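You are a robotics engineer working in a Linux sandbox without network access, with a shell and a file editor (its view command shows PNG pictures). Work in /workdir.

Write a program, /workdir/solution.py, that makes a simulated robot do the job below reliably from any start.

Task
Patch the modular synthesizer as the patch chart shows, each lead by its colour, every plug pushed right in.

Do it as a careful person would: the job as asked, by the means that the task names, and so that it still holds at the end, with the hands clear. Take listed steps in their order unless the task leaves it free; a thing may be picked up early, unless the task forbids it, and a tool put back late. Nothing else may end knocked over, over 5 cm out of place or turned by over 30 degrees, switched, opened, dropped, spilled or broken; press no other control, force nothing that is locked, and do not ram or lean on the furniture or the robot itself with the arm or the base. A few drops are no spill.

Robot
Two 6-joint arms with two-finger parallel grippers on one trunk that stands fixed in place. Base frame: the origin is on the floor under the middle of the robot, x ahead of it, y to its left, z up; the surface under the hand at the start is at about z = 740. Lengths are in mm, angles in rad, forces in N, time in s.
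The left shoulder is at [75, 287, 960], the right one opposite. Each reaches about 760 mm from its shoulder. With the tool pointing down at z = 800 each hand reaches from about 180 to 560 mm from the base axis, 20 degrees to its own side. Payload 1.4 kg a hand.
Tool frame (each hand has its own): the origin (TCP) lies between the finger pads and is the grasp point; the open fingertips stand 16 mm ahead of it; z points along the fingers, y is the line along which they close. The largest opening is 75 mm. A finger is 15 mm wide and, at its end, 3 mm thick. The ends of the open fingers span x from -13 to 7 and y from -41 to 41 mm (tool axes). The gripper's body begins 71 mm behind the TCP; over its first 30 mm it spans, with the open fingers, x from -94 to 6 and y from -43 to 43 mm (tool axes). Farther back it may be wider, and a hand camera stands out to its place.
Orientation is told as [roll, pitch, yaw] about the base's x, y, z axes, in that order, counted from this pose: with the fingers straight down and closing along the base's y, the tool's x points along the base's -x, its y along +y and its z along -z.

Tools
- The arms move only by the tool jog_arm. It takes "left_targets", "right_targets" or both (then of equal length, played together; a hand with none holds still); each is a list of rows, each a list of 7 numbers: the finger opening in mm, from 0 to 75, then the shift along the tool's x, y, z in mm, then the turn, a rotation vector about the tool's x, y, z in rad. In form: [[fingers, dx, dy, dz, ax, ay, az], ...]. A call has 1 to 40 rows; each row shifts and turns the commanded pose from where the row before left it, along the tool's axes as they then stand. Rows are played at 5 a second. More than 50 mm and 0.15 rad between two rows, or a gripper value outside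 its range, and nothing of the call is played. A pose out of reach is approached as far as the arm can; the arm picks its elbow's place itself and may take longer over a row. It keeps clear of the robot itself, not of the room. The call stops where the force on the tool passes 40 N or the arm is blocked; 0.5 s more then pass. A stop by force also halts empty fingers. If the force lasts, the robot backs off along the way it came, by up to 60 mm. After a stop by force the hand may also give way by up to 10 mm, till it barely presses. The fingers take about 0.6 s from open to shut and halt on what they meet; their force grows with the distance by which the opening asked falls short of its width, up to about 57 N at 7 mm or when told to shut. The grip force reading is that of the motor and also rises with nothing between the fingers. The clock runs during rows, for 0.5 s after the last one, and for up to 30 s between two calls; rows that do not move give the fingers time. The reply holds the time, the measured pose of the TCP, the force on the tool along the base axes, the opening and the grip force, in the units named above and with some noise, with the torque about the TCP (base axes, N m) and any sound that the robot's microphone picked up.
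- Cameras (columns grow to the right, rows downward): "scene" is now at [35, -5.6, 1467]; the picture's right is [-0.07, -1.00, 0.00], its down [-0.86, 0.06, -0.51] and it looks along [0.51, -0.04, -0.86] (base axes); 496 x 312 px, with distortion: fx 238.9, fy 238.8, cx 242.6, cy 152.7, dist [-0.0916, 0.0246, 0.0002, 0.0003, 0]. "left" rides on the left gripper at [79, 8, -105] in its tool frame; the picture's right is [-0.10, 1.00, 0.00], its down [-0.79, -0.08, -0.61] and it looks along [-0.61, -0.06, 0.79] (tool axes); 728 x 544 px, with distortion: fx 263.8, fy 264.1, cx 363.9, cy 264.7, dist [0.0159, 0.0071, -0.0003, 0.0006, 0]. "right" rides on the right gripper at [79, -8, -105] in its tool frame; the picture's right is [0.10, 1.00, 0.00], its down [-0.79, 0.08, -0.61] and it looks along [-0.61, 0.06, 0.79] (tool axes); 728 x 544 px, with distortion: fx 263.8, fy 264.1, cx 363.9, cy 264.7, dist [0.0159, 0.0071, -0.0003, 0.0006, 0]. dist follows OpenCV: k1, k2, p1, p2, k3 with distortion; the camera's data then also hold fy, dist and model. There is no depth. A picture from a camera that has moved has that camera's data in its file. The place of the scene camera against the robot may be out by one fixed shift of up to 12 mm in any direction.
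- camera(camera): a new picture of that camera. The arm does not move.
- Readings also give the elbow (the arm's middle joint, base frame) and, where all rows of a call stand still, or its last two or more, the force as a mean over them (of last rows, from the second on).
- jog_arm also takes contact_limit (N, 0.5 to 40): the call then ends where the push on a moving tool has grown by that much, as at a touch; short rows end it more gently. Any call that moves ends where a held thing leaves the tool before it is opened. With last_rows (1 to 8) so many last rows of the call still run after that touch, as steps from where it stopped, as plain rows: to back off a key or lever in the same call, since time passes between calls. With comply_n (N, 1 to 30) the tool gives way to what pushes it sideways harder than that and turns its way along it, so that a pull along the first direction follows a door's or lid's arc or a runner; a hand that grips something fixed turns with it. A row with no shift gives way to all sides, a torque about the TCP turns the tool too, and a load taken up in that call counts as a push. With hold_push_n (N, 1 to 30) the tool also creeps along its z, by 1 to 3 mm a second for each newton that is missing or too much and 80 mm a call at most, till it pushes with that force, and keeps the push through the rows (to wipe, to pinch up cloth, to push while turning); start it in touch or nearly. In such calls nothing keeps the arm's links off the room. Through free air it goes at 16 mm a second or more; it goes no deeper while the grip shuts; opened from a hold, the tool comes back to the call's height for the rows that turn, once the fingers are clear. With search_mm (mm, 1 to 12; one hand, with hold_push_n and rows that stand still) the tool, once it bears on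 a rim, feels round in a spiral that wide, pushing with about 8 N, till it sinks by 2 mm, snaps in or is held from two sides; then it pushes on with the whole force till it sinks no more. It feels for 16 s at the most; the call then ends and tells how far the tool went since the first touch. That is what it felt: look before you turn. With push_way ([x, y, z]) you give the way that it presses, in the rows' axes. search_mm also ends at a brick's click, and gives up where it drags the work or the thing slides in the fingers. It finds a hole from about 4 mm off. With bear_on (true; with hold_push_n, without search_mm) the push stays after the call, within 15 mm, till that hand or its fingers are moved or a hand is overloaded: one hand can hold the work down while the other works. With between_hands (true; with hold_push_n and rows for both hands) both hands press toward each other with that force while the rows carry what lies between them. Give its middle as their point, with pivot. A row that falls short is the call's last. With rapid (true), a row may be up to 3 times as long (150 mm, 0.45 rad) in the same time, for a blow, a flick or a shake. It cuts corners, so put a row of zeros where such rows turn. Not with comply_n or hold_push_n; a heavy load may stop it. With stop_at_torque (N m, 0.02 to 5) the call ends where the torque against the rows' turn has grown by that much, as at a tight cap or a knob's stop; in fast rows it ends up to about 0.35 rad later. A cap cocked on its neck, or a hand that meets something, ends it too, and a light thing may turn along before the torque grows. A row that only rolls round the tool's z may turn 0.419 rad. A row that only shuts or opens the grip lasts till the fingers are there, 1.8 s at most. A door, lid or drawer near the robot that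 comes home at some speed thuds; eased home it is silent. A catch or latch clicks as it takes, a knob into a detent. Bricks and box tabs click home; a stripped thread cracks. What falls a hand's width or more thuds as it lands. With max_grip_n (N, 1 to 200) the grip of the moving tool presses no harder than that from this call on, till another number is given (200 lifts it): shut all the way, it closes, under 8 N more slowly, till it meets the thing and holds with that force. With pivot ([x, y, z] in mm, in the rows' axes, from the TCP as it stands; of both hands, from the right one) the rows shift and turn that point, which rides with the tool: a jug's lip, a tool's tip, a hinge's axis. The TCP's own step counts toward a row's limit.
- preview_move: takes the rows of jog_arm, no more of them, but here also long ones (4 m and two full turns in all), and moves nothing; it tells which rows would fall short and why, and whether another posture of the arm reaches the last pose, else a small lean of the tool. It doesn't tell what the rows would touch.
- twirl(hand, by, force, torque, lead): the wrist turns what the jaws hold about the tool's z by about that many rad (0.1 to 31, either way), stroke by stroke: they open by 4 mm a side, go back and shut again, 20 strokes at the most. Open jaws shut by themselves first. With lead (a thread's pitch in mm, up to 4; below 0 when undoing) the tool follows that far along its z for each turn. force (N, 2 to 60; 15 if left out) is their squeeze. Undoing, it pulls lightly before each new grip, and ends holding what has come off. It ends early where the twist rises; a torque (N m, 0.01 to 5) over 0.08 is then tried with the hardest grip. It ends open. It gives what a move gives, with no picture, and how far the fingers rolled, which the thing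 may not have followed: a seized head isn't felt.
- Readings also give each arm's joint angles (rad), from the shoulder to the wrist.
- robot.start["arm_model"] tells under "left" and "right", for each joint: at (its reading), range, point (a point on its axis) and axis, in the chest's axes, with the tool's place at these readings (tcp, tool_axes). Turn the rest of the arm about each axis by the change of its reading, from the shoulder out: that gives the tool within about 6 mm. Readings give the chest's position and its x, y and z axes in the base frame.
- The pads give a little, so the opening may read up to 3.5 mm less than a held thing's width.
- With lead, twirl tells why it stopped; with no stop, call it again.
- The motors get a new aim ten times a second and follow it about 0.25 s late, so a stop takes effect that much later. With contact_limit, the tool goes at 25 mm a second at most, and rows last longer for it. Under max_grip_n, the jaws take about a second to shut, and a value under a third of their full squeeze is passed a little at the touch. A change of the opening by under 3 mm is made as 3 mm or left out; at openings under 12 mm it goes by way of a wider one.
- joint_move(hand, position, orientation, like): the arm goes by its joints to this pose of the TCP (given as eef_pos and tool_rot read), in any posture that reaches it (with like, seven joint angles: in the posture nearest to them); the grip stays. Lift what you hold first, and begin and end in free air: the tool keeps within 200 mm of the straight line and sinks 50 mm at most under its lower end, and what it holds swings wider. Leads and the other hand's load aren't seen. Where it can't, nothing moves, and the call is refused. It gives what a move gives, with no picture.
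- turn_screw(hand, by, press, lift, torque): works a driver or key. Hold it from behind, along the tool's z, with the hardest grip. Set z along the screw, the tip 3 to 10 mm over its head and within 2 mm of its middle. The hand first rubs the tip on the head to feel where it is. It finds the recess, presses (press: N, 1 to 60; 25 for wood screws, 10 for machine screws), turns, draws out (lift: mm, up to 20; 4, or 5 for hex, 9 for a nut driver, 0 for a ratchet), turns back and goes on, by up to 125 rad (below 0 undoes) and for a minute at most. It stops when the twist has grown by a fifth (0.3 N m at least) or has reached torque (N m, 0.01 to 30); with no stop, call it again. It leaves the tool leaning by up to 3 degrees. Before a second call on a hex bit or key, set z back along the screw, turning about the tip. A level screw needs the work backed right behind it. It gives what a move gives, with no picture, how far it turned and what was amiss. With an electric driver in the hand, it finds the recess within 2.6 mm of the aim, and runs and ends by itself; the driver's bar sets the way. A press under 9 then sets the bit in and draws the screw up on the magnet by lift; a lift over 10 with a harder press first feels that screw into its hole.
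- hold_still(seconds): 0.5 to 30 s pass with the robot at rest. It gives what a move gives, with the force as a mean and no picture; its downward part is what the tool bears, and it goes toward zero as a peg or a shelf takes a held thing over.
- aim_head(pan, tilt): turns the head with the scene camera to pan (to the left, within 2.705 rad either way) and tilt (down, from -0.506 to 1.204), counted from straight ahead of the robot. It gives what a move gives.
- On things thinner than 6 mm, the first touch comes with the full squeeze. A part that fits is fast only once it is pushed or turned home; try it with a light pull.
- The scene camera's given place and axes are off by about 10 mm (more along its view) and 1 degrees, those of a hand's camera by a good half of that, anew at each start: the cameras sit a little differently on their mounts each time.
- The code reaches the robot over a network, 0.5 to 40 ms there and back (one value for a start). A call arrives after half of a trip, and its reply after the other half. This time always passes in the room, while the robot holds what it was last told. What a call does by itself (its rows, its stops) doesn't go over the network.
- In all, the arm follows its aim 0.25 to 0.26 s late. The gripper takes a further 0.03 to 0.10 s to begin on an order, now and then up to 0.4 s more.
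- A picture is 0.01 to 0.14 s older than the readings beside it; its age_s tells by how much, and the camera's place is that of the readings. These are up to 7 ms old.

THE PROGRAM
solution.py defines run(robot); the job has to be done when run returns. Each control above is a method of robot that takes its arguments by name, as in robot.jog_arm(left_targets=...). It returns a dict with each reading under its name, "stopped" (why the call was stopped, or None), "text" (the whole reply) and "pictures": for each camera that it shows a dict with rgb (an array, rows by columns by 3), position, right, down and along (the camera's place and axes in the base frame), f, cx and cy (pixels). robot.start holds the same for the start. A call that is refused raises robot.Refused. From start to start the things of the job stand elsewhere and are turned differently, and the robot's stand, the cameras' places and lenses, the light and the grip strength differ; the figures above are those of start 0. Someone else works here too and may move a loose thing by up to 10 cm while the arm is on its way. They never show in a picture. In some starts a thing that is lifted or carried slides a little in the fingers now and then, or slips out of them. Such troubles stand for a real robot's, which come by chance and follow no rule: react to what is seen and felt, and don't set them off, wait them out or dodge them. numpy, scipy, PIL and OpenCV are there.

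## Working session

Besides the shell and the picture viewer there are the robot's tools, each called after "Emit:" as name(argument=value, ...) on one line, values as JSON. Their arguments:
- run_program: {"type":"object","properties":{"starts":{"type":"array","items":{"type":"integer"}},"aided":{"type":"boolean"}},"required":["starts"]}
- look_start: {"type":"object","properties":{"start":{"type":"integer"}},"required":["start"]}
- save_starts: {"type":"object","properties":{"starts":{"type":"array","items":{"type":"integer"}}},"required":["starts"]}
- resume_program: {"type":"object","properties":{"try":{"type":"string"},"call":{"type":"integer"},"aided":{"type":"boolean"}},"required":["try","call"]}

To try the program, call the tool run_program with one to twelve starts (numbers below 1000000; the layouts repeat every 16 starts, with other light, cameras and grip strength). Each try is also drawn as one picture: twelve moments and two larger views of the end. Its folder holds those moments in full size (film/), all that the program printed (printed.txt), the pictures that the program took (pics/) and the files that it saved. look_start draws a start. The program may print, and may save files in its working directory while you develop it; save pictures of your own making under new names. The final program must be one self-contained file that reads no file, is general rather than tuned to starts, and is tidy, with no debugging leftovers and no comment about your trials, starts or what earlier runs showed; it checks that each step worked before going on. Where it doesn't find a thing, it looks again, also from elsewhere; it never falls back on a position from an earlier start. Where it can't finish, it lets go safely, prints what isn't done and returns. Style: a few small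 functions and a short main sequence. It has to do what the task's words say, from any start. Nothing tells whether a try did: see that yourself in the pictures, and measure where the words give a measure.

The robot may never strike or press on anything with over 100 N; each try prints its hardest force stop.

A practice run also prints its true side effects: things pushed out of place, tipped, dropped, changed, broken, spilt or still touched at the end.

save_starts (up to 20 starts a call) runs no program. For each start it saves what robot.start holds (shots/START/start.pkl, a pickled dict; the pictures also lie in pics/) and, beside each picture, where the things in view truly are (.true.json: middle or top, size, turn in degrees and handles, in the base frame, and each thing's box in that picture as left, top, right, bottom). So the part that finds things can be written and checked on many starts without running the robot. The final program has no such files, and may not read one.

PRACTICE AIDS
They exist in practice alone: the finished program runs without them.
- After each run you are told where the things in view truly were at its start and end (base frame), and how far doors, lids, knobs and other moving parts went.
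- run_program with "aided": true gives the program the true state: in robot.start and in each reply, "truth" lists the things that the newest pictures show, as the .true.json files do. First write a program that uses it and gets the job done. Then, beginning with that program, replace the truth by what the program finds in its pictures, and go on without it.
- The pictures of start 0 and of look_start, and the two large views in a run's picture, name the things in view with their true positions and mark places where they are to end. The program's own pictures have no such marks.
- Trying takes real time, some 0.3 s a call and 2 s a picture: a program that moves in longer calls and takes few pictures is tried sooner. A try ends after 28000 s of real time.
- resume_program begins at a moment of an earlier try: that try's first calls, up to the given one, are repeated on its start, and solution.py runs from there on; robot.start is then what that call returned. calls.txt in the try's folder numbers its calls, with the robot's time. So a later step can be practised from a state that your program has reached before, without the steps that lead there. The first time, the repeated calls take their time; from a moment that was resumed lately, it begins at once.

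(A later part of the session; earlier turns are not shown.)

Emit:
run_program(starts=[17,19,26,29,78,59,24,22,31,57,94,21], aided=true)

```text
start 17: the program ran to its end; ended at 1392 s after 460 calls; force stops 0; side effects: none; picture: runs/048_start17/film.png
truly, at the start (base frame, mm): red patch lead middle [388.0, -167.0, 743.0]; red plug middle [406.0, -262.0, 745.0], turned 178.0 degrees; red plug middle [364.0, -261.0, 745.0], turned 178.0 degrees; yellow patch lead middle [347.0, -24.0, 743.0]; yellow plug middle [348.0, 73.0, 745.0], turned -14.0 degrees; yellow plug middle [389.0, 63.0, 745.0], turned -14.0 degrees; blue patch lead middle [624.0, -79.0, 743.0]; blue plug middle [678.0, -160.0, 745.0], turned -158.0 degrees; blue plug middle [639.0, -176.0, 745.0], turned -158.0 degrees; green patch lead middle [443.0, 137.0, 765.0]; green plug middle [487.0, 207.0, 745.0], turned -32.0 degrees; green plug middle [522.0, 185.0, 745.0], turned -32.0 degrees; pink patch lead middle [288.0, -70.0, 743.0]; pink plug middle [312.0, -164.0, 745.0], turned -177.0 degrees; pink plug middle [270.0, -165.0, 745.0], turned -178.0 degrees; roller cap middle [310.0, 296.0, 746.0], turned -90.0 degrees
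truly, at the end (base frame, mm): red patch lead middle [481.0, 24.0, 823.0]; red plug middle [483.0, 86.0, 801.0], turned 86.0 degrees; red plug middle [520.0, -14.0, 801.0], turned 129.0 degrees; yellow patch lead middle [484.0, -34.0, 828.0]; yellow plug middle [482.0, 46.0, 801.0], turned 77.0 degrees; yellow plug middle [519.0, -94.0, 801.0], turned 103.0 degrees; blue patch lead middle [500.0, -127.0, 824.0]; blue plug middle [482.0, -34.0, 801.0], turned 34.0 degrees; blue plug middle [519.0, -174.0, 801.0], turned 67.0 degrees; green patch lead middle [495.0, -166.0, 848.0]; green plug middle [481.0, -194.0, 801.0], turned -167.0 degrees; green plug middle [480.0, -234.0, 801.0], turned -17.0 degrees; pink patch lead middle [507.0, -197.0, 844.0]; pink plug middle [481.0, -114.0, 801.0], turned 53.0 degrees; pink plug middle [518.0, -254.0, 801.0], turned 97.0 degrees; speed knob middle [308.0, 465.0, 748.0], turned -40.0 degrees
The red lead is plugged in.
The yellow lead is plugged in.
The blue lead is plugged in.
The pink lead is plugged in.
The green lead is plugged in.
real s 1424 cpu 139

start 19: the program ran to its end; ended at 2050 s after 696 calls; force stops 0; side effects: none; picture: runs/048_start19/film.png
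truly, at the start (base frame, mm): red patch lead middle [471.0, -162.0, 743.0]; red plug middle [468.0, -257.0, 746.0], turned 167.0 degrees; red plug middle [434.0, -250.0, 745.0], turned 171.0 degrees; yellow patch lead middle [260.0, 160.0, 742.0]; yellow plug middle [288.0, 253.0, 745.0], turned -29.0 degrees; yellow plug middle [325.0, 232.0, 745.0], turned -29.0 degrees; blue patch lead middle [513.0, -146.0, 743.0]; blue plug middle [560.0, -230.0, 745.0], turned -163.0 degrees; blue plug middle [523.0, -242.0, 745.0], turned -164.0 degrees; green patch lead middle [419.0, 107.0, 743.0]; green plug middle [373.0, 192.0, 745.0], turned 16.0 degrees; green plug middle [413.0, 204.0, 745.0], turned 16.0 degrees; pink patch lead middle [331.0, -151.0, 743.0]; pink plug middle [329.0, -248.0, 745.0], turned 167.0 degrees; pink plug middle [288.0, -238.0, 745.0], turned 167.0 degrees; modular synthesizer middle [525.0, 36.0, 771.0], turned -88.0 degrees
truly, at the end (base frame, mm): red patch lead middle [546.0, 167.0, 831.0]; red plug middle [481.0, 211.0, 801.0], turned 69.0 degrees; red plug middle [527.0, 114.0, 801.0], turned 86.0 degrees; yellow patch lead middle [521.0, 103.0, 886.0]; yellow plug middle [532.0, 34.0, 801.0], turned 58.0 degrees; yellow plug middle [484.0, 171.0, 801.0], turned 79.0 degrees; blue patch lead middle [503.0, -1.0, 837.0]; blue plug middle [490.0, 91.0, 801.0], turned 95.0 degrees; blue plug middle [538.0, -46.0, 801.0], turned 177.0 degrees; green patch lead middle [480.0, -92.0, 816.0]; green plug middle [502.0, -69.0, 801.0], turned 58.0 degrees; green plug middle [505.0, -109.0, 801.0], turned 91.0 degrees; pink patch lead middle [552.0, -60.0, 852.0]; pink plug middle [544.0, -126.0, 801.0], turned 41.0 degrees; pink plug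 middle [495.0, 11.0, 801.0], turned 70.0 degrees; speed knob middle [308.0, 515.0, 748.0], turned -40.0 degrees
The red lead is plugged in.
The yellow lead is plugged in.
The blue lead is plugged in.
The pink lead is plugged in.
The green lead is plugged in.
real s 1869 cpu 281

start 26: the program ran to its end; ended at 1504 s after 473 calls; force stops 0; side effects: none; picture: runs/048_start26/film.png
truly, at the start (base frame, mm): red patch lead middle [459.0, -187.0, 743.0]; red plug middle [494.0, -276.0, 745.0], turned -171.0 degrees; red plug middle [453.0, -284.0, 745.0], turned -170.0 degrees; yellow patch lead middle [323.0, 171.0, 743.0]; yellow plug middle [296.0, 264.0, 745.0], turned 4.0 degrees; yellow plug middle [338.0, 267.0, 745.0], turned 4.0 degrees; blue patch lead middle [656.0, -50.0, 743.0]; blue plug middle [691.0, -141.0, 745.0], turned -171.0 degrees; blue plug middle [649.0, -147.0, 745.0], turned -171.0 degrees; green patch lead middle [355.0, 73.0, 743.0]; green plug middle [373.0, 168.0, 745.0], turned -20.0 degrees; green plug middle [407.0, 154.0, 745.0], turned -23.0 degrees; pink patch lead middle [380.0, -155.0, 743.0]; pink plug middle [347.0, -247.0, 745.0], turned 148.0 degrees; pink plug middle [311.0, -224.0, 745.0], turned 148.0 degrees; modular synthesizer middle [533.0, 32.0, 770.0], turned -95.0 degrees
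truly, at the end (base frame, mm): red patch lead middle [567.0, 186.0, 833.0]; red plug middle [533.0, 115.0, 801.0], turned 148.0 degrees; red plug middle [510.0, 220.0, 801.0], turned 96.0 degrees; yellow patch lead middle [547.0, 108.0, 875.0]; yellow plug middle [522.0, 36.0, 801.0], turned 81.0 degrees; yellow plug middle [504.0, 180.0, 801.0], turned 72.0 degrees; blue patch lead middle [511.0, 20.0, 831.0]; blue plug middle [493.0, 101.0, 801.0], turned 51.0 degrees; blue plug middle [510.0, -43.0, 801.0], turned -1.0 degrees; green patch lead middle [441.0, -85.0, 820.0]; green plug middle [470.0, -57.0, 801.0], turned 47.0 degrees; green plug middle [464.0, -97.0, 801.0], turned 90.0 degrees; pink patch lead middle [467.0, -49.0, 835.0]; pink plug middle [481.0, 22.0, 801.0], turned 58.0 degrees; pink plug middle [498.0, -122.0, 801.0], turned 119.0 degrees; speed knob middle [308.0, 515.0, 748.0], turned -40.0 degrees
The red lead is plugged in.
The yellow lead is plugged in.
The blue lead is plugged in.
The pink lead is plugged in.
The green lead is plugged in.
real s 1490 cpu 171

start 29: the program ran to its end; ended at 1424 s after 461 calls; force stops 0; side effects: none; picture: runs/048_start29/film.png
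truly, at the start (base frame, mm): red patch lead middle [342.0, -51.0, 743.0]; red plug middle [414.0, -117.0, 745.0], turned -145.0 degrees; red plug middle [379.0, -141.0, 745.0], turned -145.0 degrees; yellow patch lead middle [392.0, 199.0, 743.0]; yellow plug middle [351.0, 287.0, 745.0], turned 13.0 degrees; yellow plug middle [391.0, 296.0, 745.0], turned 13.0 degrees; blue patch lead middle [674.0, 17.0, 743.0]; blue plug middle [695.0, -78.0, 745.0], turned -180.0 degrees; blue plug middle [653.0, -79.0, 745.0], turned -180.0 degrees; green patch lead middle [436.0, 23.0, 743.0]; green plug middle [374.0, 98.0, 745.0], turned 27.0 degrees; green plug middle [411.0, 118.0, 745.0], turned 27.0 degrees; pink patch lead middle [417.0, -200.0, 743.0]; pink plug middle [406.0, -296.0, 745.0], turned 162.0 degrees; pink plug middle [367.0, -283.0, 745.0], turned 162.0 degrees; roller cap middle [310.0, 346.0, 746.0], turned -90.0 degrees
truly, at the end (base frame, mm): red patch lead middle [489.0, 88.0, 825.0]; red plug middle [492.0, 152.0, 801.0], turned 89.0 degrees; red plug middle [526.0, 51.0, 801.0], turned 121.0 degrees; yellow patch lead middle [510.0, 25.0, 846.0]; yellow plug middle [490.0, 112.0, 801.0], turned 69.0 degrees; yellow plug middle [524.0, -29.0, 801.0], turned 121.0 degrees; blue patch lead middle [487.0, -42.0, 827.0]; blue plug middle [488.0, 32.0, 801.0], turned 45.0 degrees; blue plug middle [521.0, -109.0, 801.0], turned 80.0 degrees; green patch lead middle [517.0, -142.0, 855.0]; green plug middle [482.0, -128.0, 801.0], turned 146.0 degrees; green plug middle [481.0, -168.0, 801.0], turned 149.0 degrees; pink patch lead middle [510.0, -117.0, 831.0]; pink plug middle [485.0, -48.0, 801.0], turned 66.0 degrees; pink plug middle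 [518.0, -189.0, 801.0], turned 14.0 degrees; speed knob middle [308.0, 515.0, 748.0], turned -40.0 degrees
The red lead is plugged in.
The yellow lead is plugged in.
The blue lead is plugged in.
The pink lead is plugged in.
The green lead is plugged in.
real s 1483 cpu 152

start 78: the program ran to its end; ended at 2293 s after 754 calls; force stops 1, the hardest at 40 N; side effects: none; picture: runs/048_start78/film.png
truly, at the start (base frame, mm): red patch lead middle [565.0, 161.0, 743.0]; red plug middle [609.0, 74.0, 745.0], turned -165.0 degrees; red plug middle [568.0, 64.0, 745.0], turned -167.0 degrees; yellow patch lead middle [351.0, 203.0, 747.0]; yellow plug middle [255.0, 221.0, 745.0], turned 64.0 degrees; yellow plug middle [273.0, 259.0, 746.0], turned 64.0 degrees; blue patch lead middle [586.0, 431.0, 743.0]; blue plug middle [671.0, 385.0, 745.0], turned -131.0 degrees; blue plug middle [644.0, 353.0, 745.0], turned -131.0 degrees; green patch lead middle [326.0, 420.0, 743.0]; green plug middle [232.0, 441.0, 745.0], turned 62.0 degrees; green plug middle [249.0, 479.0, 745.0], turned 66.0 degrees; pink patch lead middle [342.0, 223.0, 743.0]; pink plug middle [407.0, 151.0, 745.0], turned -150.0 degrees; pink plug middle [371.0, 130.0, 745.0], turned -150.0 degrees; full reel middle [191.0, 572.0, 746.0], turned -45.0 degrees
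truly, at the end (base frame, mm): red patch lead middle [361.0, 372.0, 835.0]; red plug middle [315.0, 393.0, 801.0], turned -47.0 degrees; yellow patch lead middle [401.0, 352.0, 826.0]; yellow plug middle [482.0, 315.0, 801.0], turned -144.0 degrees; yellow plug middle [347.0, 369.0, 801.0], turned -132.0 degrees; blue patch lead middle [473.0, 327.0, 836.0]; blue plug middle [545.0, 267.0, 801.0], turned -168.0 degrees; blue plug middle [411.0, 321.0, 801.0], turned -142.0 degrees; green patch lead middle [602.0, 238.0, 854.0]; green plug middle [571.0, 200.0, 801.0], turned 92.0 degrees; green plug middle [539.0, 224.0, 802.0], turned 112.0 degrees; pink patch lead middle [557.0, 230.0, 823.0]; pink plug middle [475.0, 272.0, 801.0], turned 97.0 degrees; pink plug middle [609.0, 219.0, 801.0], turned 24.0 degrees; full reel middle [191.0, 572.0, 746.0], turned -45.0 degrees; modular synthesizer middle [483.0, 316.0, 770.0], turned -37.0 degrees
The red lead is plugged in.
The yellow lead is plugged in.
The blue lead is plugged in.
The pink lead is plugged in.
The green lead is plugged in.
real s 2204 cpu 224

start 59: the program ran to its end; ended at 1775 s after 532 calls; force stops 0; side effects: none; picture: runs/048_start59/film.png
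truly, at the start (base frame, mm): red patch lead middle [375.0, -249.0, 744.0]; red plug middle [454.0, -313.0, 745.0], turned -138.0 degrees; red plug middle [418.0, -331.0, 745.0], turned -140.0 degrees; yellow patch lead middle [312.0, 139.0, 743.0]; yellow plug middle [325.0, 235.0, 745.0], turned -20.0 degrees; yellow plug middle [364.0, 221.0, 745.0], turned -20.0 degrees; blue patch lead middle [636.0, -151.0, 743.0]; blue plug middle [676.0, -240.0, 745.0], turned -168.0 degrees; blue plug middle [634.0, -249.0, 745.0], turned -168.0 degrees; green patch lead middle [412.0, -15.0, 743.0]; green plug middle [364.0, 70.0, 745.0], turned 17.0 degrees; green plug middle [404.0, 83.0, 745.0], turned 17.0 degrees; pink patch lead middle [343.0, -195.0, 744.0]; pink plug middle [321.0, -289.0, 745.0], turned 158.0 degrees; pink plug middle [290.0, -275.0, 745.0], turned 159.0 degrees; roller cap middle [310.0, 296.0, 746.0], turned -90.0 degrees
truly, at the end (base frame, mm): red patch lead middle [545.0, 75.0, 832.0]; red plug middle [493.0, 139.0, 801.0], turned 77.0 degrees; red plug middle [524.0, 36.0, 801.0], turned 1.0 degrees; yellow patch lead middle [499.0, 24.0, 883.0]; yellow plug middle [491.0, 99.0, 801.0], turned 65.0 degrees; yellow plug middle [519.0, -44.0, 801.0], turned -178.0 degrees; blue patch lead middle [513.0, -58.0, 886.0]; blue plug middle [485.0, 19.0, 801.0], turned -42.0 degrees; blue plug middle [514.0, -123.0, 801.0], turned 132.0 degrees; green patch lead middle [500.0, -130.0, 830.0]; green plug middle [475.0, -141.0, 801.0], turned 158.0 degrees; green plug middle [472.0, -181.0, 801.0], turned 59.0 degrees; pink patch lead middle [524.0, -128.0, 879.0]; pink plug middle [508.0, -203.0, 801.0], turned 75.0 degrees; pink plug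 middle [480.0, -61.0, 801.0], turned 101.0 degrees; speed knob middle [308.0, 465.0, 748.0], turned -40.0 degrees
The red lead is plugged in.
The yellow lead is plugged in.
The blue lead is plugged in.
The pink lead is plugged in.
The green lead is plugged in.
real s 1748 cpu 193

start 24: the program ran to its end; ended at 1383 s after 445 calls; force stops 0; side effects: none; picture: runs/048_start24/film.png
truly, at the start (base frame, mm): red patch lead middle [402.0, -123.0, 743.0]; red plug middle [424.0, -218.0, 745.0], turned -179.0 degrees; red plug middle [382.0, -218.0, 745.0], turned -179.0 degrees; yellow patch lead middle [276.0, 141.0, 743.0]; yellow plug middle [274.0, 238.0, 745.0], turned -11.0 degrees; yellow plug middle [315.0, 230.0, 745.0], turned -11.0 degrees; blue patch lead middle [665.0, 36.0, 743.0]; blue plug middle [686.0, -59.0, 745.0], turned -180.0 degrees; blue plug middle [644.0, -59.0, 745.0], turned -180.0 degrees; green patch lead middle [294.0, 52.0, 744.0]; green plug middle [270.0, 145.0, 746.0], turned 1.0 degrees; green plug middle [313.0, 149.0, 745.0], turned 1.0 degrees; pink patch lead middle [349.0, -47.0, 743.0]; pink plug middle [351.0, -144.0, 745.0], turned 169.0 degrees; pink plug middle [310.0, -136.0, 745.0], turned 169.0 degrees; roller cap middle [310.0, 346.0, 746.0], turned -90.0 degrees
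truly, at the end (base frame, mm): red patch lead middle [508.0, 100.0, 820.0]; red plug middle [513.0, 150.0, 801.0], turned 95.0 degrees; red plug middle [543.0, 47.0, 801.0], turned 122.0 degrees; yellow patch lead middle [560.0, 45.0, 873.0]; yellow plug middle [537.0, -32.0, 801.0], turned 57.0 degrees; yellow plug middle [510.0, 110.0, 801.0], turned 96.0 degrees; blue patch lead middle [552.0, -37.0, 874.0]; blue plug middle [531.0, -112.0, 801.0], turned 128.0 degrees; blue plug middle [504.0, 30.0, 801.0], turned -4.0 degrees; green patch lead middle [490.0, -170.0, 888.0]; green plug middle [492.0, -129.0, 801.0], turned 47.0 degrees; green plug middle [489.0, -169.0, 801.0], turned 114.0 degrees; pink patch lead middle [507.0, -125.0, 879.0]; pink plug middle [498.0, -49.0, 801.0], turned 48.0 degrees; pink plug middle [525.0, -192.0, 801.0], turned 103.0 degrees; speed knob middle [308.0, 515.0, 748.0], turned -40.0 degrees
The red lead is plugged in.
The yellow lead is plugged in.
The blue lead is plugged in.
The pink lead is plugged in.
The green lead is plugged in.
real s 1293 cpu 144

start 22: the program ran to its end; ended at 2187 s after 664 calls; force stops 0; side effects: none; picture: runs/048_start22/film.png
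truly, at the start (base frame, mm): red patch lead middle [500.0, -140.0, 743.0]; red plug middle [518.0, -236.0, 745.0], turned 177.0 degrees; red plug middle [476.0, -233.0, 745.0], turned 179.0 degrees; yellow patch lead middle [283.0, 240.0, 743.0]; yellow plug middle [295.0, 336.0, 745.0], turned -20.0 degrees; yellow plug middle [335.0, 322.0, 745.0], turned -20.0 degrees; blue patch lead middle [655.0, 76.0, 743.0]; blue plug middle [688.0, -16.0, 745.0], turned -172.0 degrees; blue plug middle [647.0, -21.0, 745.0], turned -172.0 degrees; green patch lead middle [437.0, 99.0, 743.0]; green plug middle [381.0, 179.0, 745.0], turned 22.0 degrees; green plug middle [420.0, 195.0, 745.0], turned 22.0 degrees; pink patch lead middle [390.0, -81.0, 743.0]; pink plug middle [365.0, -175.0, 745.0], turned 153.0 degrees; pink plug middle [327.0, -156.0, 745.0], turned 153.0 degrees; roller cap middle [310.0, 396.0, 746.0], turned -90.0 degrees
truly, at the end (base frame, mm): red patch lead middle [540.0, 225.0, 856.0]; red plug middle [477.0, 272.0, 801.0], turned 97.0 degrees; yellow patch lead middle [463.0, 160.0, 831.0]; yellow plug middle [473.0, 232.0, 801.0], turned 84.0 degrees; yellow plug middle [497.0, 89.0, 801.0], turned 107.0 degrees; blue patch lead middle [455.0, 80.0, 822.0]; blue plug middle [465.0, 152.0, 801.0], turned 72.0 degrees; blue plug middle [489.0, 9.0, 801.0], turned 110.0 degrees; green patch lead middle [467.0, -39.0, 845.0]; green plug middle [450.0, -7.0, 801.0], turned 134.0 degrees; green plug middle [446.0, -47.0, 801.0], turned -167.0 degrees; pink patch lead middle [482.0, -1.0, 872.0]; pink plug middle [482.0, -71.0, 801.0], turned -61.0 degrees; pink plug middle [458.0, 72.0, 801.0], turned 22.0 degrees; roller cap middle [310.0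, 500.0, 746.0], turned -90.0 degrees; roller cap middle [310.0, 448.0, 746.0], turned -90.0 degrees
The red lead is plugged in.
The yellow lead is plugged in.
The blue lead is plugged in.
The pink lead is plugged in.
The green lead is plugged in.
real s 1930 cpu 269

start 31: the program ran to its end; ended at 1321 s after 433 calls; force stops 0; side effects: none; picture: runs/048_start31/film.png
truly, at the start (base frame, mm): red patch lead middle [473.0, -153.0, 743.0]; red plug middle [503.0, -247.0, 745.0], turned -179.0 degrees; red plug middle [461.0, -247.0, 745.0], turned -179.0 degrees; yellow patch lead middle [402.0, 212.0, 743.0]; yellow plug middle [334.0, 281.0, 745.0], turned 32.0 degrees; yellow plug middle [369.0, 304.0, 745.0], turned 32.0 degrees; blue patch lead middle [669.0, -87.0, 743.0]; blue plug middle [690.0, -182.0, 745.0], turned -180.0 degrees; green patch lead middle [408.0, 105.0, 743.0]; green plug middle [362.0, 192.0, 745.0], turned 15.0 degrees; green plug middle [405.0, 202.0, 746.0], turned 14.0 degrees; pink patch lead middle [395.0, -188.0, 743.0]; pink plug middle [409.0, -284.0, 745.0], turned 177.0 degrees; pink plug middle [368.0, -281.0, 745.0], turned 177.0 degrees; roller cap middle [310.0, 346.0, 746.0], turned -90.0 degrees; reel nut middle [375.0, 360.0, 748.0], turned -90.0 degrees
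truly, at the end (base frame, mm): red patch lead middle [559.0, 157.0, 842.0]; red plug middle [488.0, 206.0, 801.0], turned 77.0 degrees; red plug middle [533.0, 109.0, 801.0], turned 62.0 degrees; yellow patch lead middle [499.0, 92.0, 825.0]; yellow plug middle [491.0, 166.0, 801.0], turned 80.0 degrees; yellow plug middle [539.0, 29.0, 801.0], turned 97.0 degrees; blue patch lead middle [546.0, 24.0, 882.0]; blue plug middle [545.0, -51.0, 801.0], turned 61.0 degrees; blue plug middle [497.0, 86.0, 801.0], turned 67.0 degrees; green patch lead middle [486.0, -103.0, 817.0]; green plug middle [509.0, -74.0, 801.0], turned 46.0 degrees; green plug middle [512.0, -113.0, 801.0], turned 94.0 degrees; pink patch lead middle [526.0, -66.0, 880.0]; pink plug middle [503.0, 6.0, 801.0], turned 56.0 degrees; pink plug middle [552.0, -131.0, 801.0], turned 115.0 degrees; speed knob middle [308.0, 515.0, 748.0], turned -40.0 degrees
The red lead is plugged in.
The yellow lead is plugged in.
The blue lead is plugged in.
The pink lead is plugged in.
The green lead is plugged in.
real s 1285 cpu 140

start 57: the program ran to its end; ended at 1881 s after 619 calls; force stops 0; side effects: none; picture: runs/048_start57/film.png
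truly, at the start (base frame, mm): red patch lead middle [389.0, -62.0, 744.0]; red plug middle [431.0, -151.0, 745.0], turned -164.0 degrees; red plug middle [399.0, -156.0, 746.0], turned -163.0 degrees; yellow patch lead middle [350.0, 179.0, 743.0]; yellow plug middle [288.0, 253.0, 745.0], turned 27.0 degrees; yellow plug middle [326.0, 273.0, 745.0], turned 27.0 degrees; blue patch lead middle [695.0, 89.0, 743.0]; blue plug middle [692.0, -8.0, 745.0], turned 166.0 degrees; green patch lead middle [424.0, 190.0, 743.0]; green plug middle [400.0, 284.0, 745.0], turned 2.0 degrees; green plug middle [442.0, 286.0, 745.0], turned 2.0 degrees; pink patch lead middle [388.0, -143.0, 743.0]; pink plug middle [407.0, -239.0, 745.0], turned 179.0 degrees; pink plug middle [365.0, -238.0, 745.0], turned -180.0 degrees; roller cap middle [310.0, 396.0, 746.0], turned -90.0 degrees; reel nut middle [375.0, 410.0, 748.0], turned -90.0 degrees
truly, at the end (base frame, mm): red patch lead middle [555.0, 186.0, 883.0]; red plug middle [537.0, 135.0, 801.0], turned 37.0 degrees; red plug middle [511.0, 238.0, 801.0], turned 135.0 degrees; yellow patch lead middle [542.0, 131.0, 881.0]; yellow plug middle [529.0, 55.0, 801.0], turned 59.0 degrees; yellow plug middle [506.0, 199.0, 801.0], turned 91.0 degrees; blue patch lead middle [492.0, 50.0, 827.0]; blue plug middle [497.0, 119.0, 801.0], turned 77.0 degrees; blue plug middle [520.0, -24.0, 801.0], turned 88.0 degrees; green patch lead middle [458.0, -58.0, 815.0]; green plug middle [480.0, -40.0, 801.0], turned 49.0 degrees; green plug middle [475.0, -80.0, 801.0], turned 92.0 degrees; pink patch lead middle [480.0, -33.0, 826.0]; pink plug middle [489.0, 39.0, 801.0], turned 81.0 degrees; pink plug middle [511.0, -104.0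, 801.0], turned 123.0 degrees; roller cap middle [310.0, 500.0, 746.0], turned -90.0 degrees
The red lead is plugged in.
The yellow lead is plugged in.
The blue lead is plugged in.
The pink lead is plugged in.
The green lead is plugged in.
real s 1695 cpu 180

start 94: the program ran to its end; ended at 11303 s after 3816 calls; force stops 2, the hardest at 40 N; side effects: none; picture: runs/048_start94/film.png
truly, at the start (base frame, mm): red patch lead middle [565.0, 161.0, 743.0]; red plug middle [609.0, 74.0, 745.0], turned -165.0 degrees; red plug middle [568.0, 64.0, 745.0], turned -167.0 degrees; yellow patch lead middle [351.0, 203.0, 747.0]; yellow plug middle [255.0, 221.0, 745.0], turned 64.0 degrees; yellow plug middle [273.0, 259.0, 746.0], turned 64.0 degrees; blue patch lead middle [586.0, 431.0, 743.0]; blue plug middle [671.0, 385.0, 745.0], turned -131.0 degrees; blue plug middle [644.0, 353.0, 745.0], turned -131.0 degrees; green patch lead middle [326.0, 420.0, 743.0]; green plug middle [232.0, 441.0, 745.0], turned 62.0 degrees; green plug middle [249.0, 479.0, 745.0], turned 66.0 degrees; pink patch lead middle [342.0, 223.0, 743.0]; pink plug middle [407.0, 151.0, 745.0], turned -150.0 degrees; pink plug middle [371.0, 130.0, 745.0], turned -150.0 degrees; reel nut middle [117.0, 484.0, 748.0], turned -45.0 degrees
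truly, at the end (base frame, mm): red patch lead middle [364.0, 381.0, 873.0]; red plug middle [412.0, 371.0, 801.0], turned -177.0 degrees; red plug middle [310.0, 402.0, 801.0], turned 116.0 degrees; yellow patch lead middle [479.0, 162.0, 753.0]; yellow plug middle [440.0, 202.0, 748.0], turned 131.0 degrees; yellow plug middle [377.0, 123.0, 747.0], turned -20.0 degrees; blue patch lead middle [465.0, 330.0, 834.0]; blue plug middle [538.0, 272.0, 801.0], turned 174.0 degrees; blue plug middle [404.0, 328.0, 801.0], turned -143.0 degrees; green patch lead middle [587.0, 245.0, 860.0]; green plug middle [562.0, 205.0, 801.0], turned 94.0 degrees; green plug middle [530.0, 230.0, 801.0], turned 138.0 degrees; pink patch lead middle [559.0, 237.0, 826.0]; pink plug middle [468.0, 279.0, 801.0], turned 97.0 degrees; pink plug middle [601.0, 223.0, 801.0], turned 27.0 degrees; full reel middle [191.0, 572.0, 746.0], turned -45.0 degrees
The red lead is plugged in.
The yellow lead is NOT plugged in as the chart shows.
The blue lead is plugged in.
The pink lead is plugged in.
The green lead is plugged in.
real s 9792 cpu 988

start 21: the program ran to its end; ended at 1317 s after 426 calls; force stops 0; side effects: none; picture: runs/048_start21/film.png
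truly, at the start (base frame, mm): red patch lead middle [466.0, -186.0, 742.0]; red plug middle [481.0, -282.0, 745.0], turned 176.0 degrees; red plug middle [439.0, -279.0, 745.0], turned 176.0 degrees; yellow patch lead middle [387.0, 193.0, 743.0]; yellow plug middle [361.0, 286.0, 745.0], turned 3.0 degrees; yellow plug middle [403.0, 289.0, 745.0], turned 3.0 degrees; blue patch lead middle [662.0, -101.0, 743.0]; blue plug middle [681.0, -196.0, 745.0], turned 179.0 degrees; green patch lead middle [383.0, -4.0, 744.0]; green plug middle [387.0, 94.0, 745.0], turned -15.0 degrees; green plug middle [427.0, 82.0, 745.0], turned -15.0 degrees; pink patch lead middle [350.0, -50.0, 743.0]; pink plug middle [321.0, -142.0, 745.0], turned 152.0 degrees; pink plug middle [285.0, -122.0, 745.0], turned 151.0 degrees; roller cap middle [310.0, 346.0, 746.0], turned -90.0 degrees; reel nut middle [375.0, 360.0, 748.0], turned -90.0 degrees
truly, at the end (base frame, mm): red patch lead middle [533.0, 111.0, 826.0]; red plug middle [486.0, 159.0, 801.0], turned -4.0 degrees; red plug middle [527.0, 60.0, 802.0], turned 13.0 degrees; yellow patch lead middle [498.0, 43.0, 828.0]; yellow plug middle [487.0, 119.0, 801.0], turned 78.0 degrees; yellow plug middle [529.0, -20.0, 801.0], turned 100.0 degrees; blue patch lead middle [537.0, -25.0, 881.0]; blue plug middle [531.0, -100.0, 801.0], turned 66.0 degrees; blue plug middle [489.0, 39.0, 801.0], turned 66.0 degrees; green patch lead middle [470.0, -142.0, 814.0]; green plug middle [494.0, -121.0, 801.0], turned 61.0 degrees; green plug middle [495.0, -161.0, 801.0], turned 71.0 degrees; pink patch lead middle [519.0, -100.0, 835.0]; pink plug middle [492.0, -41.0, 801.0], turned 27.0 degrees; pink plug middle [533.0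, -180.0, 801.0], turned 109.0 degrees; roller cap middle [310.0, 450.0, 746.0], turned -90.0 degrees
The red lead is plugged in.
The yellow lead is plugged in.
The blue lead is plugged in.
The pink lead is plugged in.
The green lead is plugged in.
real s 1306 cpu 142
```

```bash
cd /workdir; ls; ls src dev | head -120; wc -l src/*.py; python3 dev/s.py 048 94 | cut -c1-400 | head -150
```

```text
dev
pics
runs
shots
solution.py
src
start0
v
dev:
arm.py
base.py
body.pkl
build.sh
cal1.pkl
coll.pkl
dbg.py
ed.py
h.py
hg.py
hm.py
job.txt
kin.py
last.sh
layouts.py
lib.py
logs.py
m1.py
m10.py
m11.py
m12.py
m13.py
m14.py
m15.py
m16.py
m17.py
m18.py
m19.py
m2.py
m20.py
m21.py
m22.py
m23.py
m24.py
m25.py
m26.py
m27.py
m28.py
m29.py
m3.py
m30.py
m31.py
m32.py
m33.py
m34.py
m35.py
m36.py
m37.py
m38.py
m4.py
m40.py
m41.py
m42.py
m43.py
m44.py
m45.py
m46.py
m47.py
m48.py
m49.py
m5.py
m50.py
m51.py
m52.py
m53.py
m54.py
m55.py
m6.py
m7.py
m8.py
m9.py
mont.py
n.sh
old
panel.py
panels.pkl
plot.py
plug.py
resume.txt
s.py
sol_036.py
sol_039.py
sol_044.py
sol_046.py
sol_048.py
t1.py
t2.py
t3.py
t4.py
t_head.py
v.py
w.py
x1.py
x2.py
x3.py
x4.py
x5.py
x6.py
zh.py

src:
a_geom.py
b_world.py
c_view.py
d_plug.py
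e_arm.py
f_bench.py
g_moves.py
  138 src/a_geom.py
   51 src/b_world.py
  149 src/c_view.py
  166 src/d_plug.py
  252 src/e_arm.py
  175 src/f_bench.py
  555 src/g_moves.py
 1486 total
048_start94 
 30 red: L(110,6,204) c72 g <49H> h- h72/59 h63/74 o5 R c81 g <65I> sw h- h67/90 o9 L+ c89 g <84I> t4 ! p14 st <102II> t5 ! p13 st 
 121 red: g !pop pull hs5 t6 ! p14 st 
 149 yellow: L c86 g <166H> h- h74/81 o3 R+ c75 g <184I> sw h- h68/51 h-5/69 o98>51d-3 h- h58/83 h78/78 o4 L c85 g <216I> t3 ! p14 st <232II> t6 t5 STOP:blocked@262 ! p13 st 
 266 yellow: g !pop pull hs5 t2 p2 SLID t2 p2 t2 p4 !pop t6 STOP:body@329 p19 STOP:body@334 p17 p18 STOP:body@340 p20 hs5 t6 p15 p15 STOP:force@359 p11 p15 t6 t6 t6 t6 t6 t6 t6 p22 t6 t6 t6 t6 t4 p20 t6 
 519 yellow: G0.0 
 531 yellow: G0.0 
 543 yellow: G0.0 
 555 yellow: G0.0 
 567 blue: L(75,0,-12) c81 
 575 blue: L(75,0,-12) c81 
 583 blue: L(75,12,-12) c73 g <601H> h- h57/68 h70/73 o3 R c77 g <619I> sw h- h65/38 h33/0 h0/37 h- h57/72 h71/70 o7 L c87 g <652I> t5 ! p15 st <670II> t5 ! p14 st 
 688 blue: g pull !pop pull t5 ! p14 st 
 717 pink: R(95,6,0) c69 g <735H> h- h81/72 o4 L c58 g <752I> sw h- h73/74 o3 R c88 g <773I> t3 ! p14 st <790II> t4 STOP:blocked@805 p10 STOP:force@810 ! p13 st 
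 814 pink: g pull !pop pull t3 ! p14 st14:6.1/0.3 
 841 green: f- f- SLID L(110,6,-12) c67 g <863H> SLID h- h37/52 h38/71 h71/52 o7 R c74 g <881I> sw h- h- h36/70 h0/63 o8 L c0 h- h- h34/72 h42/59 o11 L c86 g <920I> t4 ! p13 st <938II> t3 ! p14 st g STOP:blocked@970 p-1 st 
 975 inspect SLID st st0:1.2/0.8 st st8:0.9/0.4 EMPTY st st7:1.5/0.7 st st st st 
 990 yellow: L(90,-15,0) c85 g <1007H> h- h56/75 h81/66 o4 R c80 g <1023I> sw h- h69/67 o6 L c85 g <1042I> STOP:arm@1049 STOP:arm@1054 STOP:arm@1060 sw h- h56/82 h76/77 o4 L+ c82 g <1082I> STOP:arm@1089 STOP:arm@1094 STOP:arm@1100 sw h- h50/78 h77/0 h24/49 o67>46d-2 h- h53/77 h73/24 h9/53 o12 L c80 g <1136I> STOP:arm@1143 STOP:arm@1148 STOP:arm@1154 sw h- h48/81 h46/65 h27/43 o13 L+ c88 g <1179I> 
 1213 yellow: a- f- a- a- a- SLID f- a- R c86 g <1257H> h- h55/69 h36/85 STOP:arm@1270 h80/11 o63d-9 h- h68/58 h59/44 o10 L c90 g <1290I> STOP:arm@1297 STOP:arm@1302 STOP:arm@1308 sw h- h71/69 o193>47 h- h64/76 o5 R c73 g <1336I> STOP:arm@1343 STOP:arm@1348 STOP:arm@1354 sw h- h62/46 h47/74 o5 R c81 g <1376I> STOP:arm@1383 STOP:arm@1388 STOP:arm@1394 sw h- h53/40 h40/70 h67/59 o8 R c76 g <1418I> S
 1538 yellow: L(90,0,0) c68 g <1557H> h- h45/62 h66/67 o5 R c82 g <1573I> sw h- h70/50 h49/81 o6 L c78 g <1598I> STOP:arm@1605 STOP:arm@1610 refused:joint_move it found no way there; nothing moved STOP:arm@1615 sw h- h69/79 o12>9 h- h72/66 o13 R+ c83 g <1644I> STOP:arm@1651 STOP:arm@1656 STOP:arm@1662 sw h- h71/77 o144>12 h- h63/65 o10 R c85 g <1690I> STOP:arm@1697 STOP:arm@1702 STOP:arm@1708 sw h
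 1756 yellow: L(90,0,0) c77 g <1773H> h- h64/59 h61/74 o5 R c82 g <1789I> sw h- h48/51 h32/80 o9 L c75 g <1812I> STOP:arm@1819 STOP:arm@1824 refused:joint_move it found no way there; nothing moved STOP:arm@1829 sw h- h58/84 h78/86 o15>8 h- h52/69 h33/80 o5 L+ c83 g <1864I> STOP:arm@1871 refused:joint_move it found no way there; nothing moved refused:joint_move it found no way there; nothing moved 
 2012 yellow: STOP:joint@2017 STOP:arm@2024 STOP:joint@2029 STOP:joint@2034 STOP:joint@2039 STOP:joint@2046 STOP:arm@2051 refused:joint_move it found no way there; nothing moved STOP:arm@2056 L(95,0,0) STOP:joint@2063 refused:joint_move it found no way there; nothing moved STOP:arm@2067 STOP:arm@2073 
 2074 yellow: a- a- L(95,0,0) c69 g <2100H> h- h66/45 h43/68 o8 R c81 g <2115I> sw h- h55/78 h76/1 o9 L+ c79 g <2139I> STOP:arm@2146 refused:joint_move it found no way there; nothing moved refused:joint_move it found no way there; nothing moved STOP:arm@2149 STOP:arm@2155 sw h- h47/67 h67/1 h1/51 o10 L c81 g <2181I> STOP:arm@2188 STOP:arm@2193 STOP:arm@2199 sw h- h71/61 h62/71 o4 R c81 g <2221I> S
 2302 inspect SLID st st0:1.2/0.8 st st st st st14:1.3/0.6 st12:1.2/0.8 st 
 2316 yellow: L(90,0,180) c83 g <2333H> h- h- h42/64 h63/50 o11 R c84 g <2351I> sw h- h67/87 o9 L+ c87 g <2371I> STOP:arm@2376 STOP:arm@2384 refused:joint_move it found no way there; nothing moved refused:joint_move it found no way there; nothing moved STOP:arm@2387 STOP:arm@2392 refused:joint_move it found no way there; nothing moved refused:joint_move it found no way there; nothing moved STOP:ar
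 2564 yellow: R(135,0,156) c61 g <2584H> h- h76/90 o7 L+ c84 g <2597I> sw h- h66/82 o5 R c73 g <2617I> STOP:arm@2624 refused:joint_move it found no way there; nothing moved refused:joint_move it found no way there; nothing moved STOP:arm@2627 STOP:arm@2632 STOP:arm@2637 STOP:arm@2642 sw h- h43/47 h34/61 h1/61 o297>170d-5 h- h76/38 h33/73 o48>10 h- h37/77 h71/21 h27/44 o11 L c78 g <2686I> STOP:arm@
 2832 yellow: a- a- a- a- a- SLID f- L(45,-105,0) c87 g <2871H> h- h39/43 h35/65 h36/20 o1110>492d-52 h- h40/50 h42/66 h66/29 o10 R c84 g <2901I> sw h- h44/42 h45/24 h-3/56 o332>149d-11 h- h81/53 h50/52 o55>15 h- h35/76 h33/28 h28/44 o11 L c77 g <2947I> STOP:arm@2954 STOP:arm@2959 refused:joint_move it found no way there; nothing moved STOP:arm@2964 sw h- h43/50 h33/60 h10/42 o20d10 h- h74/38 h28/
 3185 yellow: SLID R c81 G4.9 
 3202 yellow: R(105,6,0) c68 g <3222H> h- h55/42 h40/50 h49/58 o30>26d7 h- h42/51 h19/72 o12 L+ c78 g <3248I> sw h- h- h31/71 o9 R c79 g <3272I> STOP:arm@3279 STOP:arm@3284 STOP:arm@3290 sw h- h42/54 h37/79 h0/48 o8 L c0 h- h44/51 h47/82 h10/48 o60>39d2 h- h65/85 o126>44d4 h- h48/82 h81/24 h31/57 o9 L+ c80 g <3346I> STOP:arm@3353 refused:joint_move it found no way there; nothing moved refused:join
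 3515 yellow: L(100,0,0) c60 g <3534H> h- h67/42 h39/63 o8 R c78 g <3549I> sw h- h62/83 o8 L c85 g <3569I> STOP:arm@3576 STOP:arm@3581 STOP:arm@3587 sw h- h51/78 h77/80 o8>7 h- h50/81 h33/64 h64/47 o8 L c83 g <3621I> STOP:arm@3628 STOP:arm@3633 STOP:arm@3639 sw h- h48/68 h53/77 o11 L+ c80 g <3664I> STOP:arm@3671 refused:joint_move it found no way there; nothing moved refused:joint_move it found no
 3739 inspect st st0:1.6/0.7 st st st st st st st 
 3754 end 11303s 8
```

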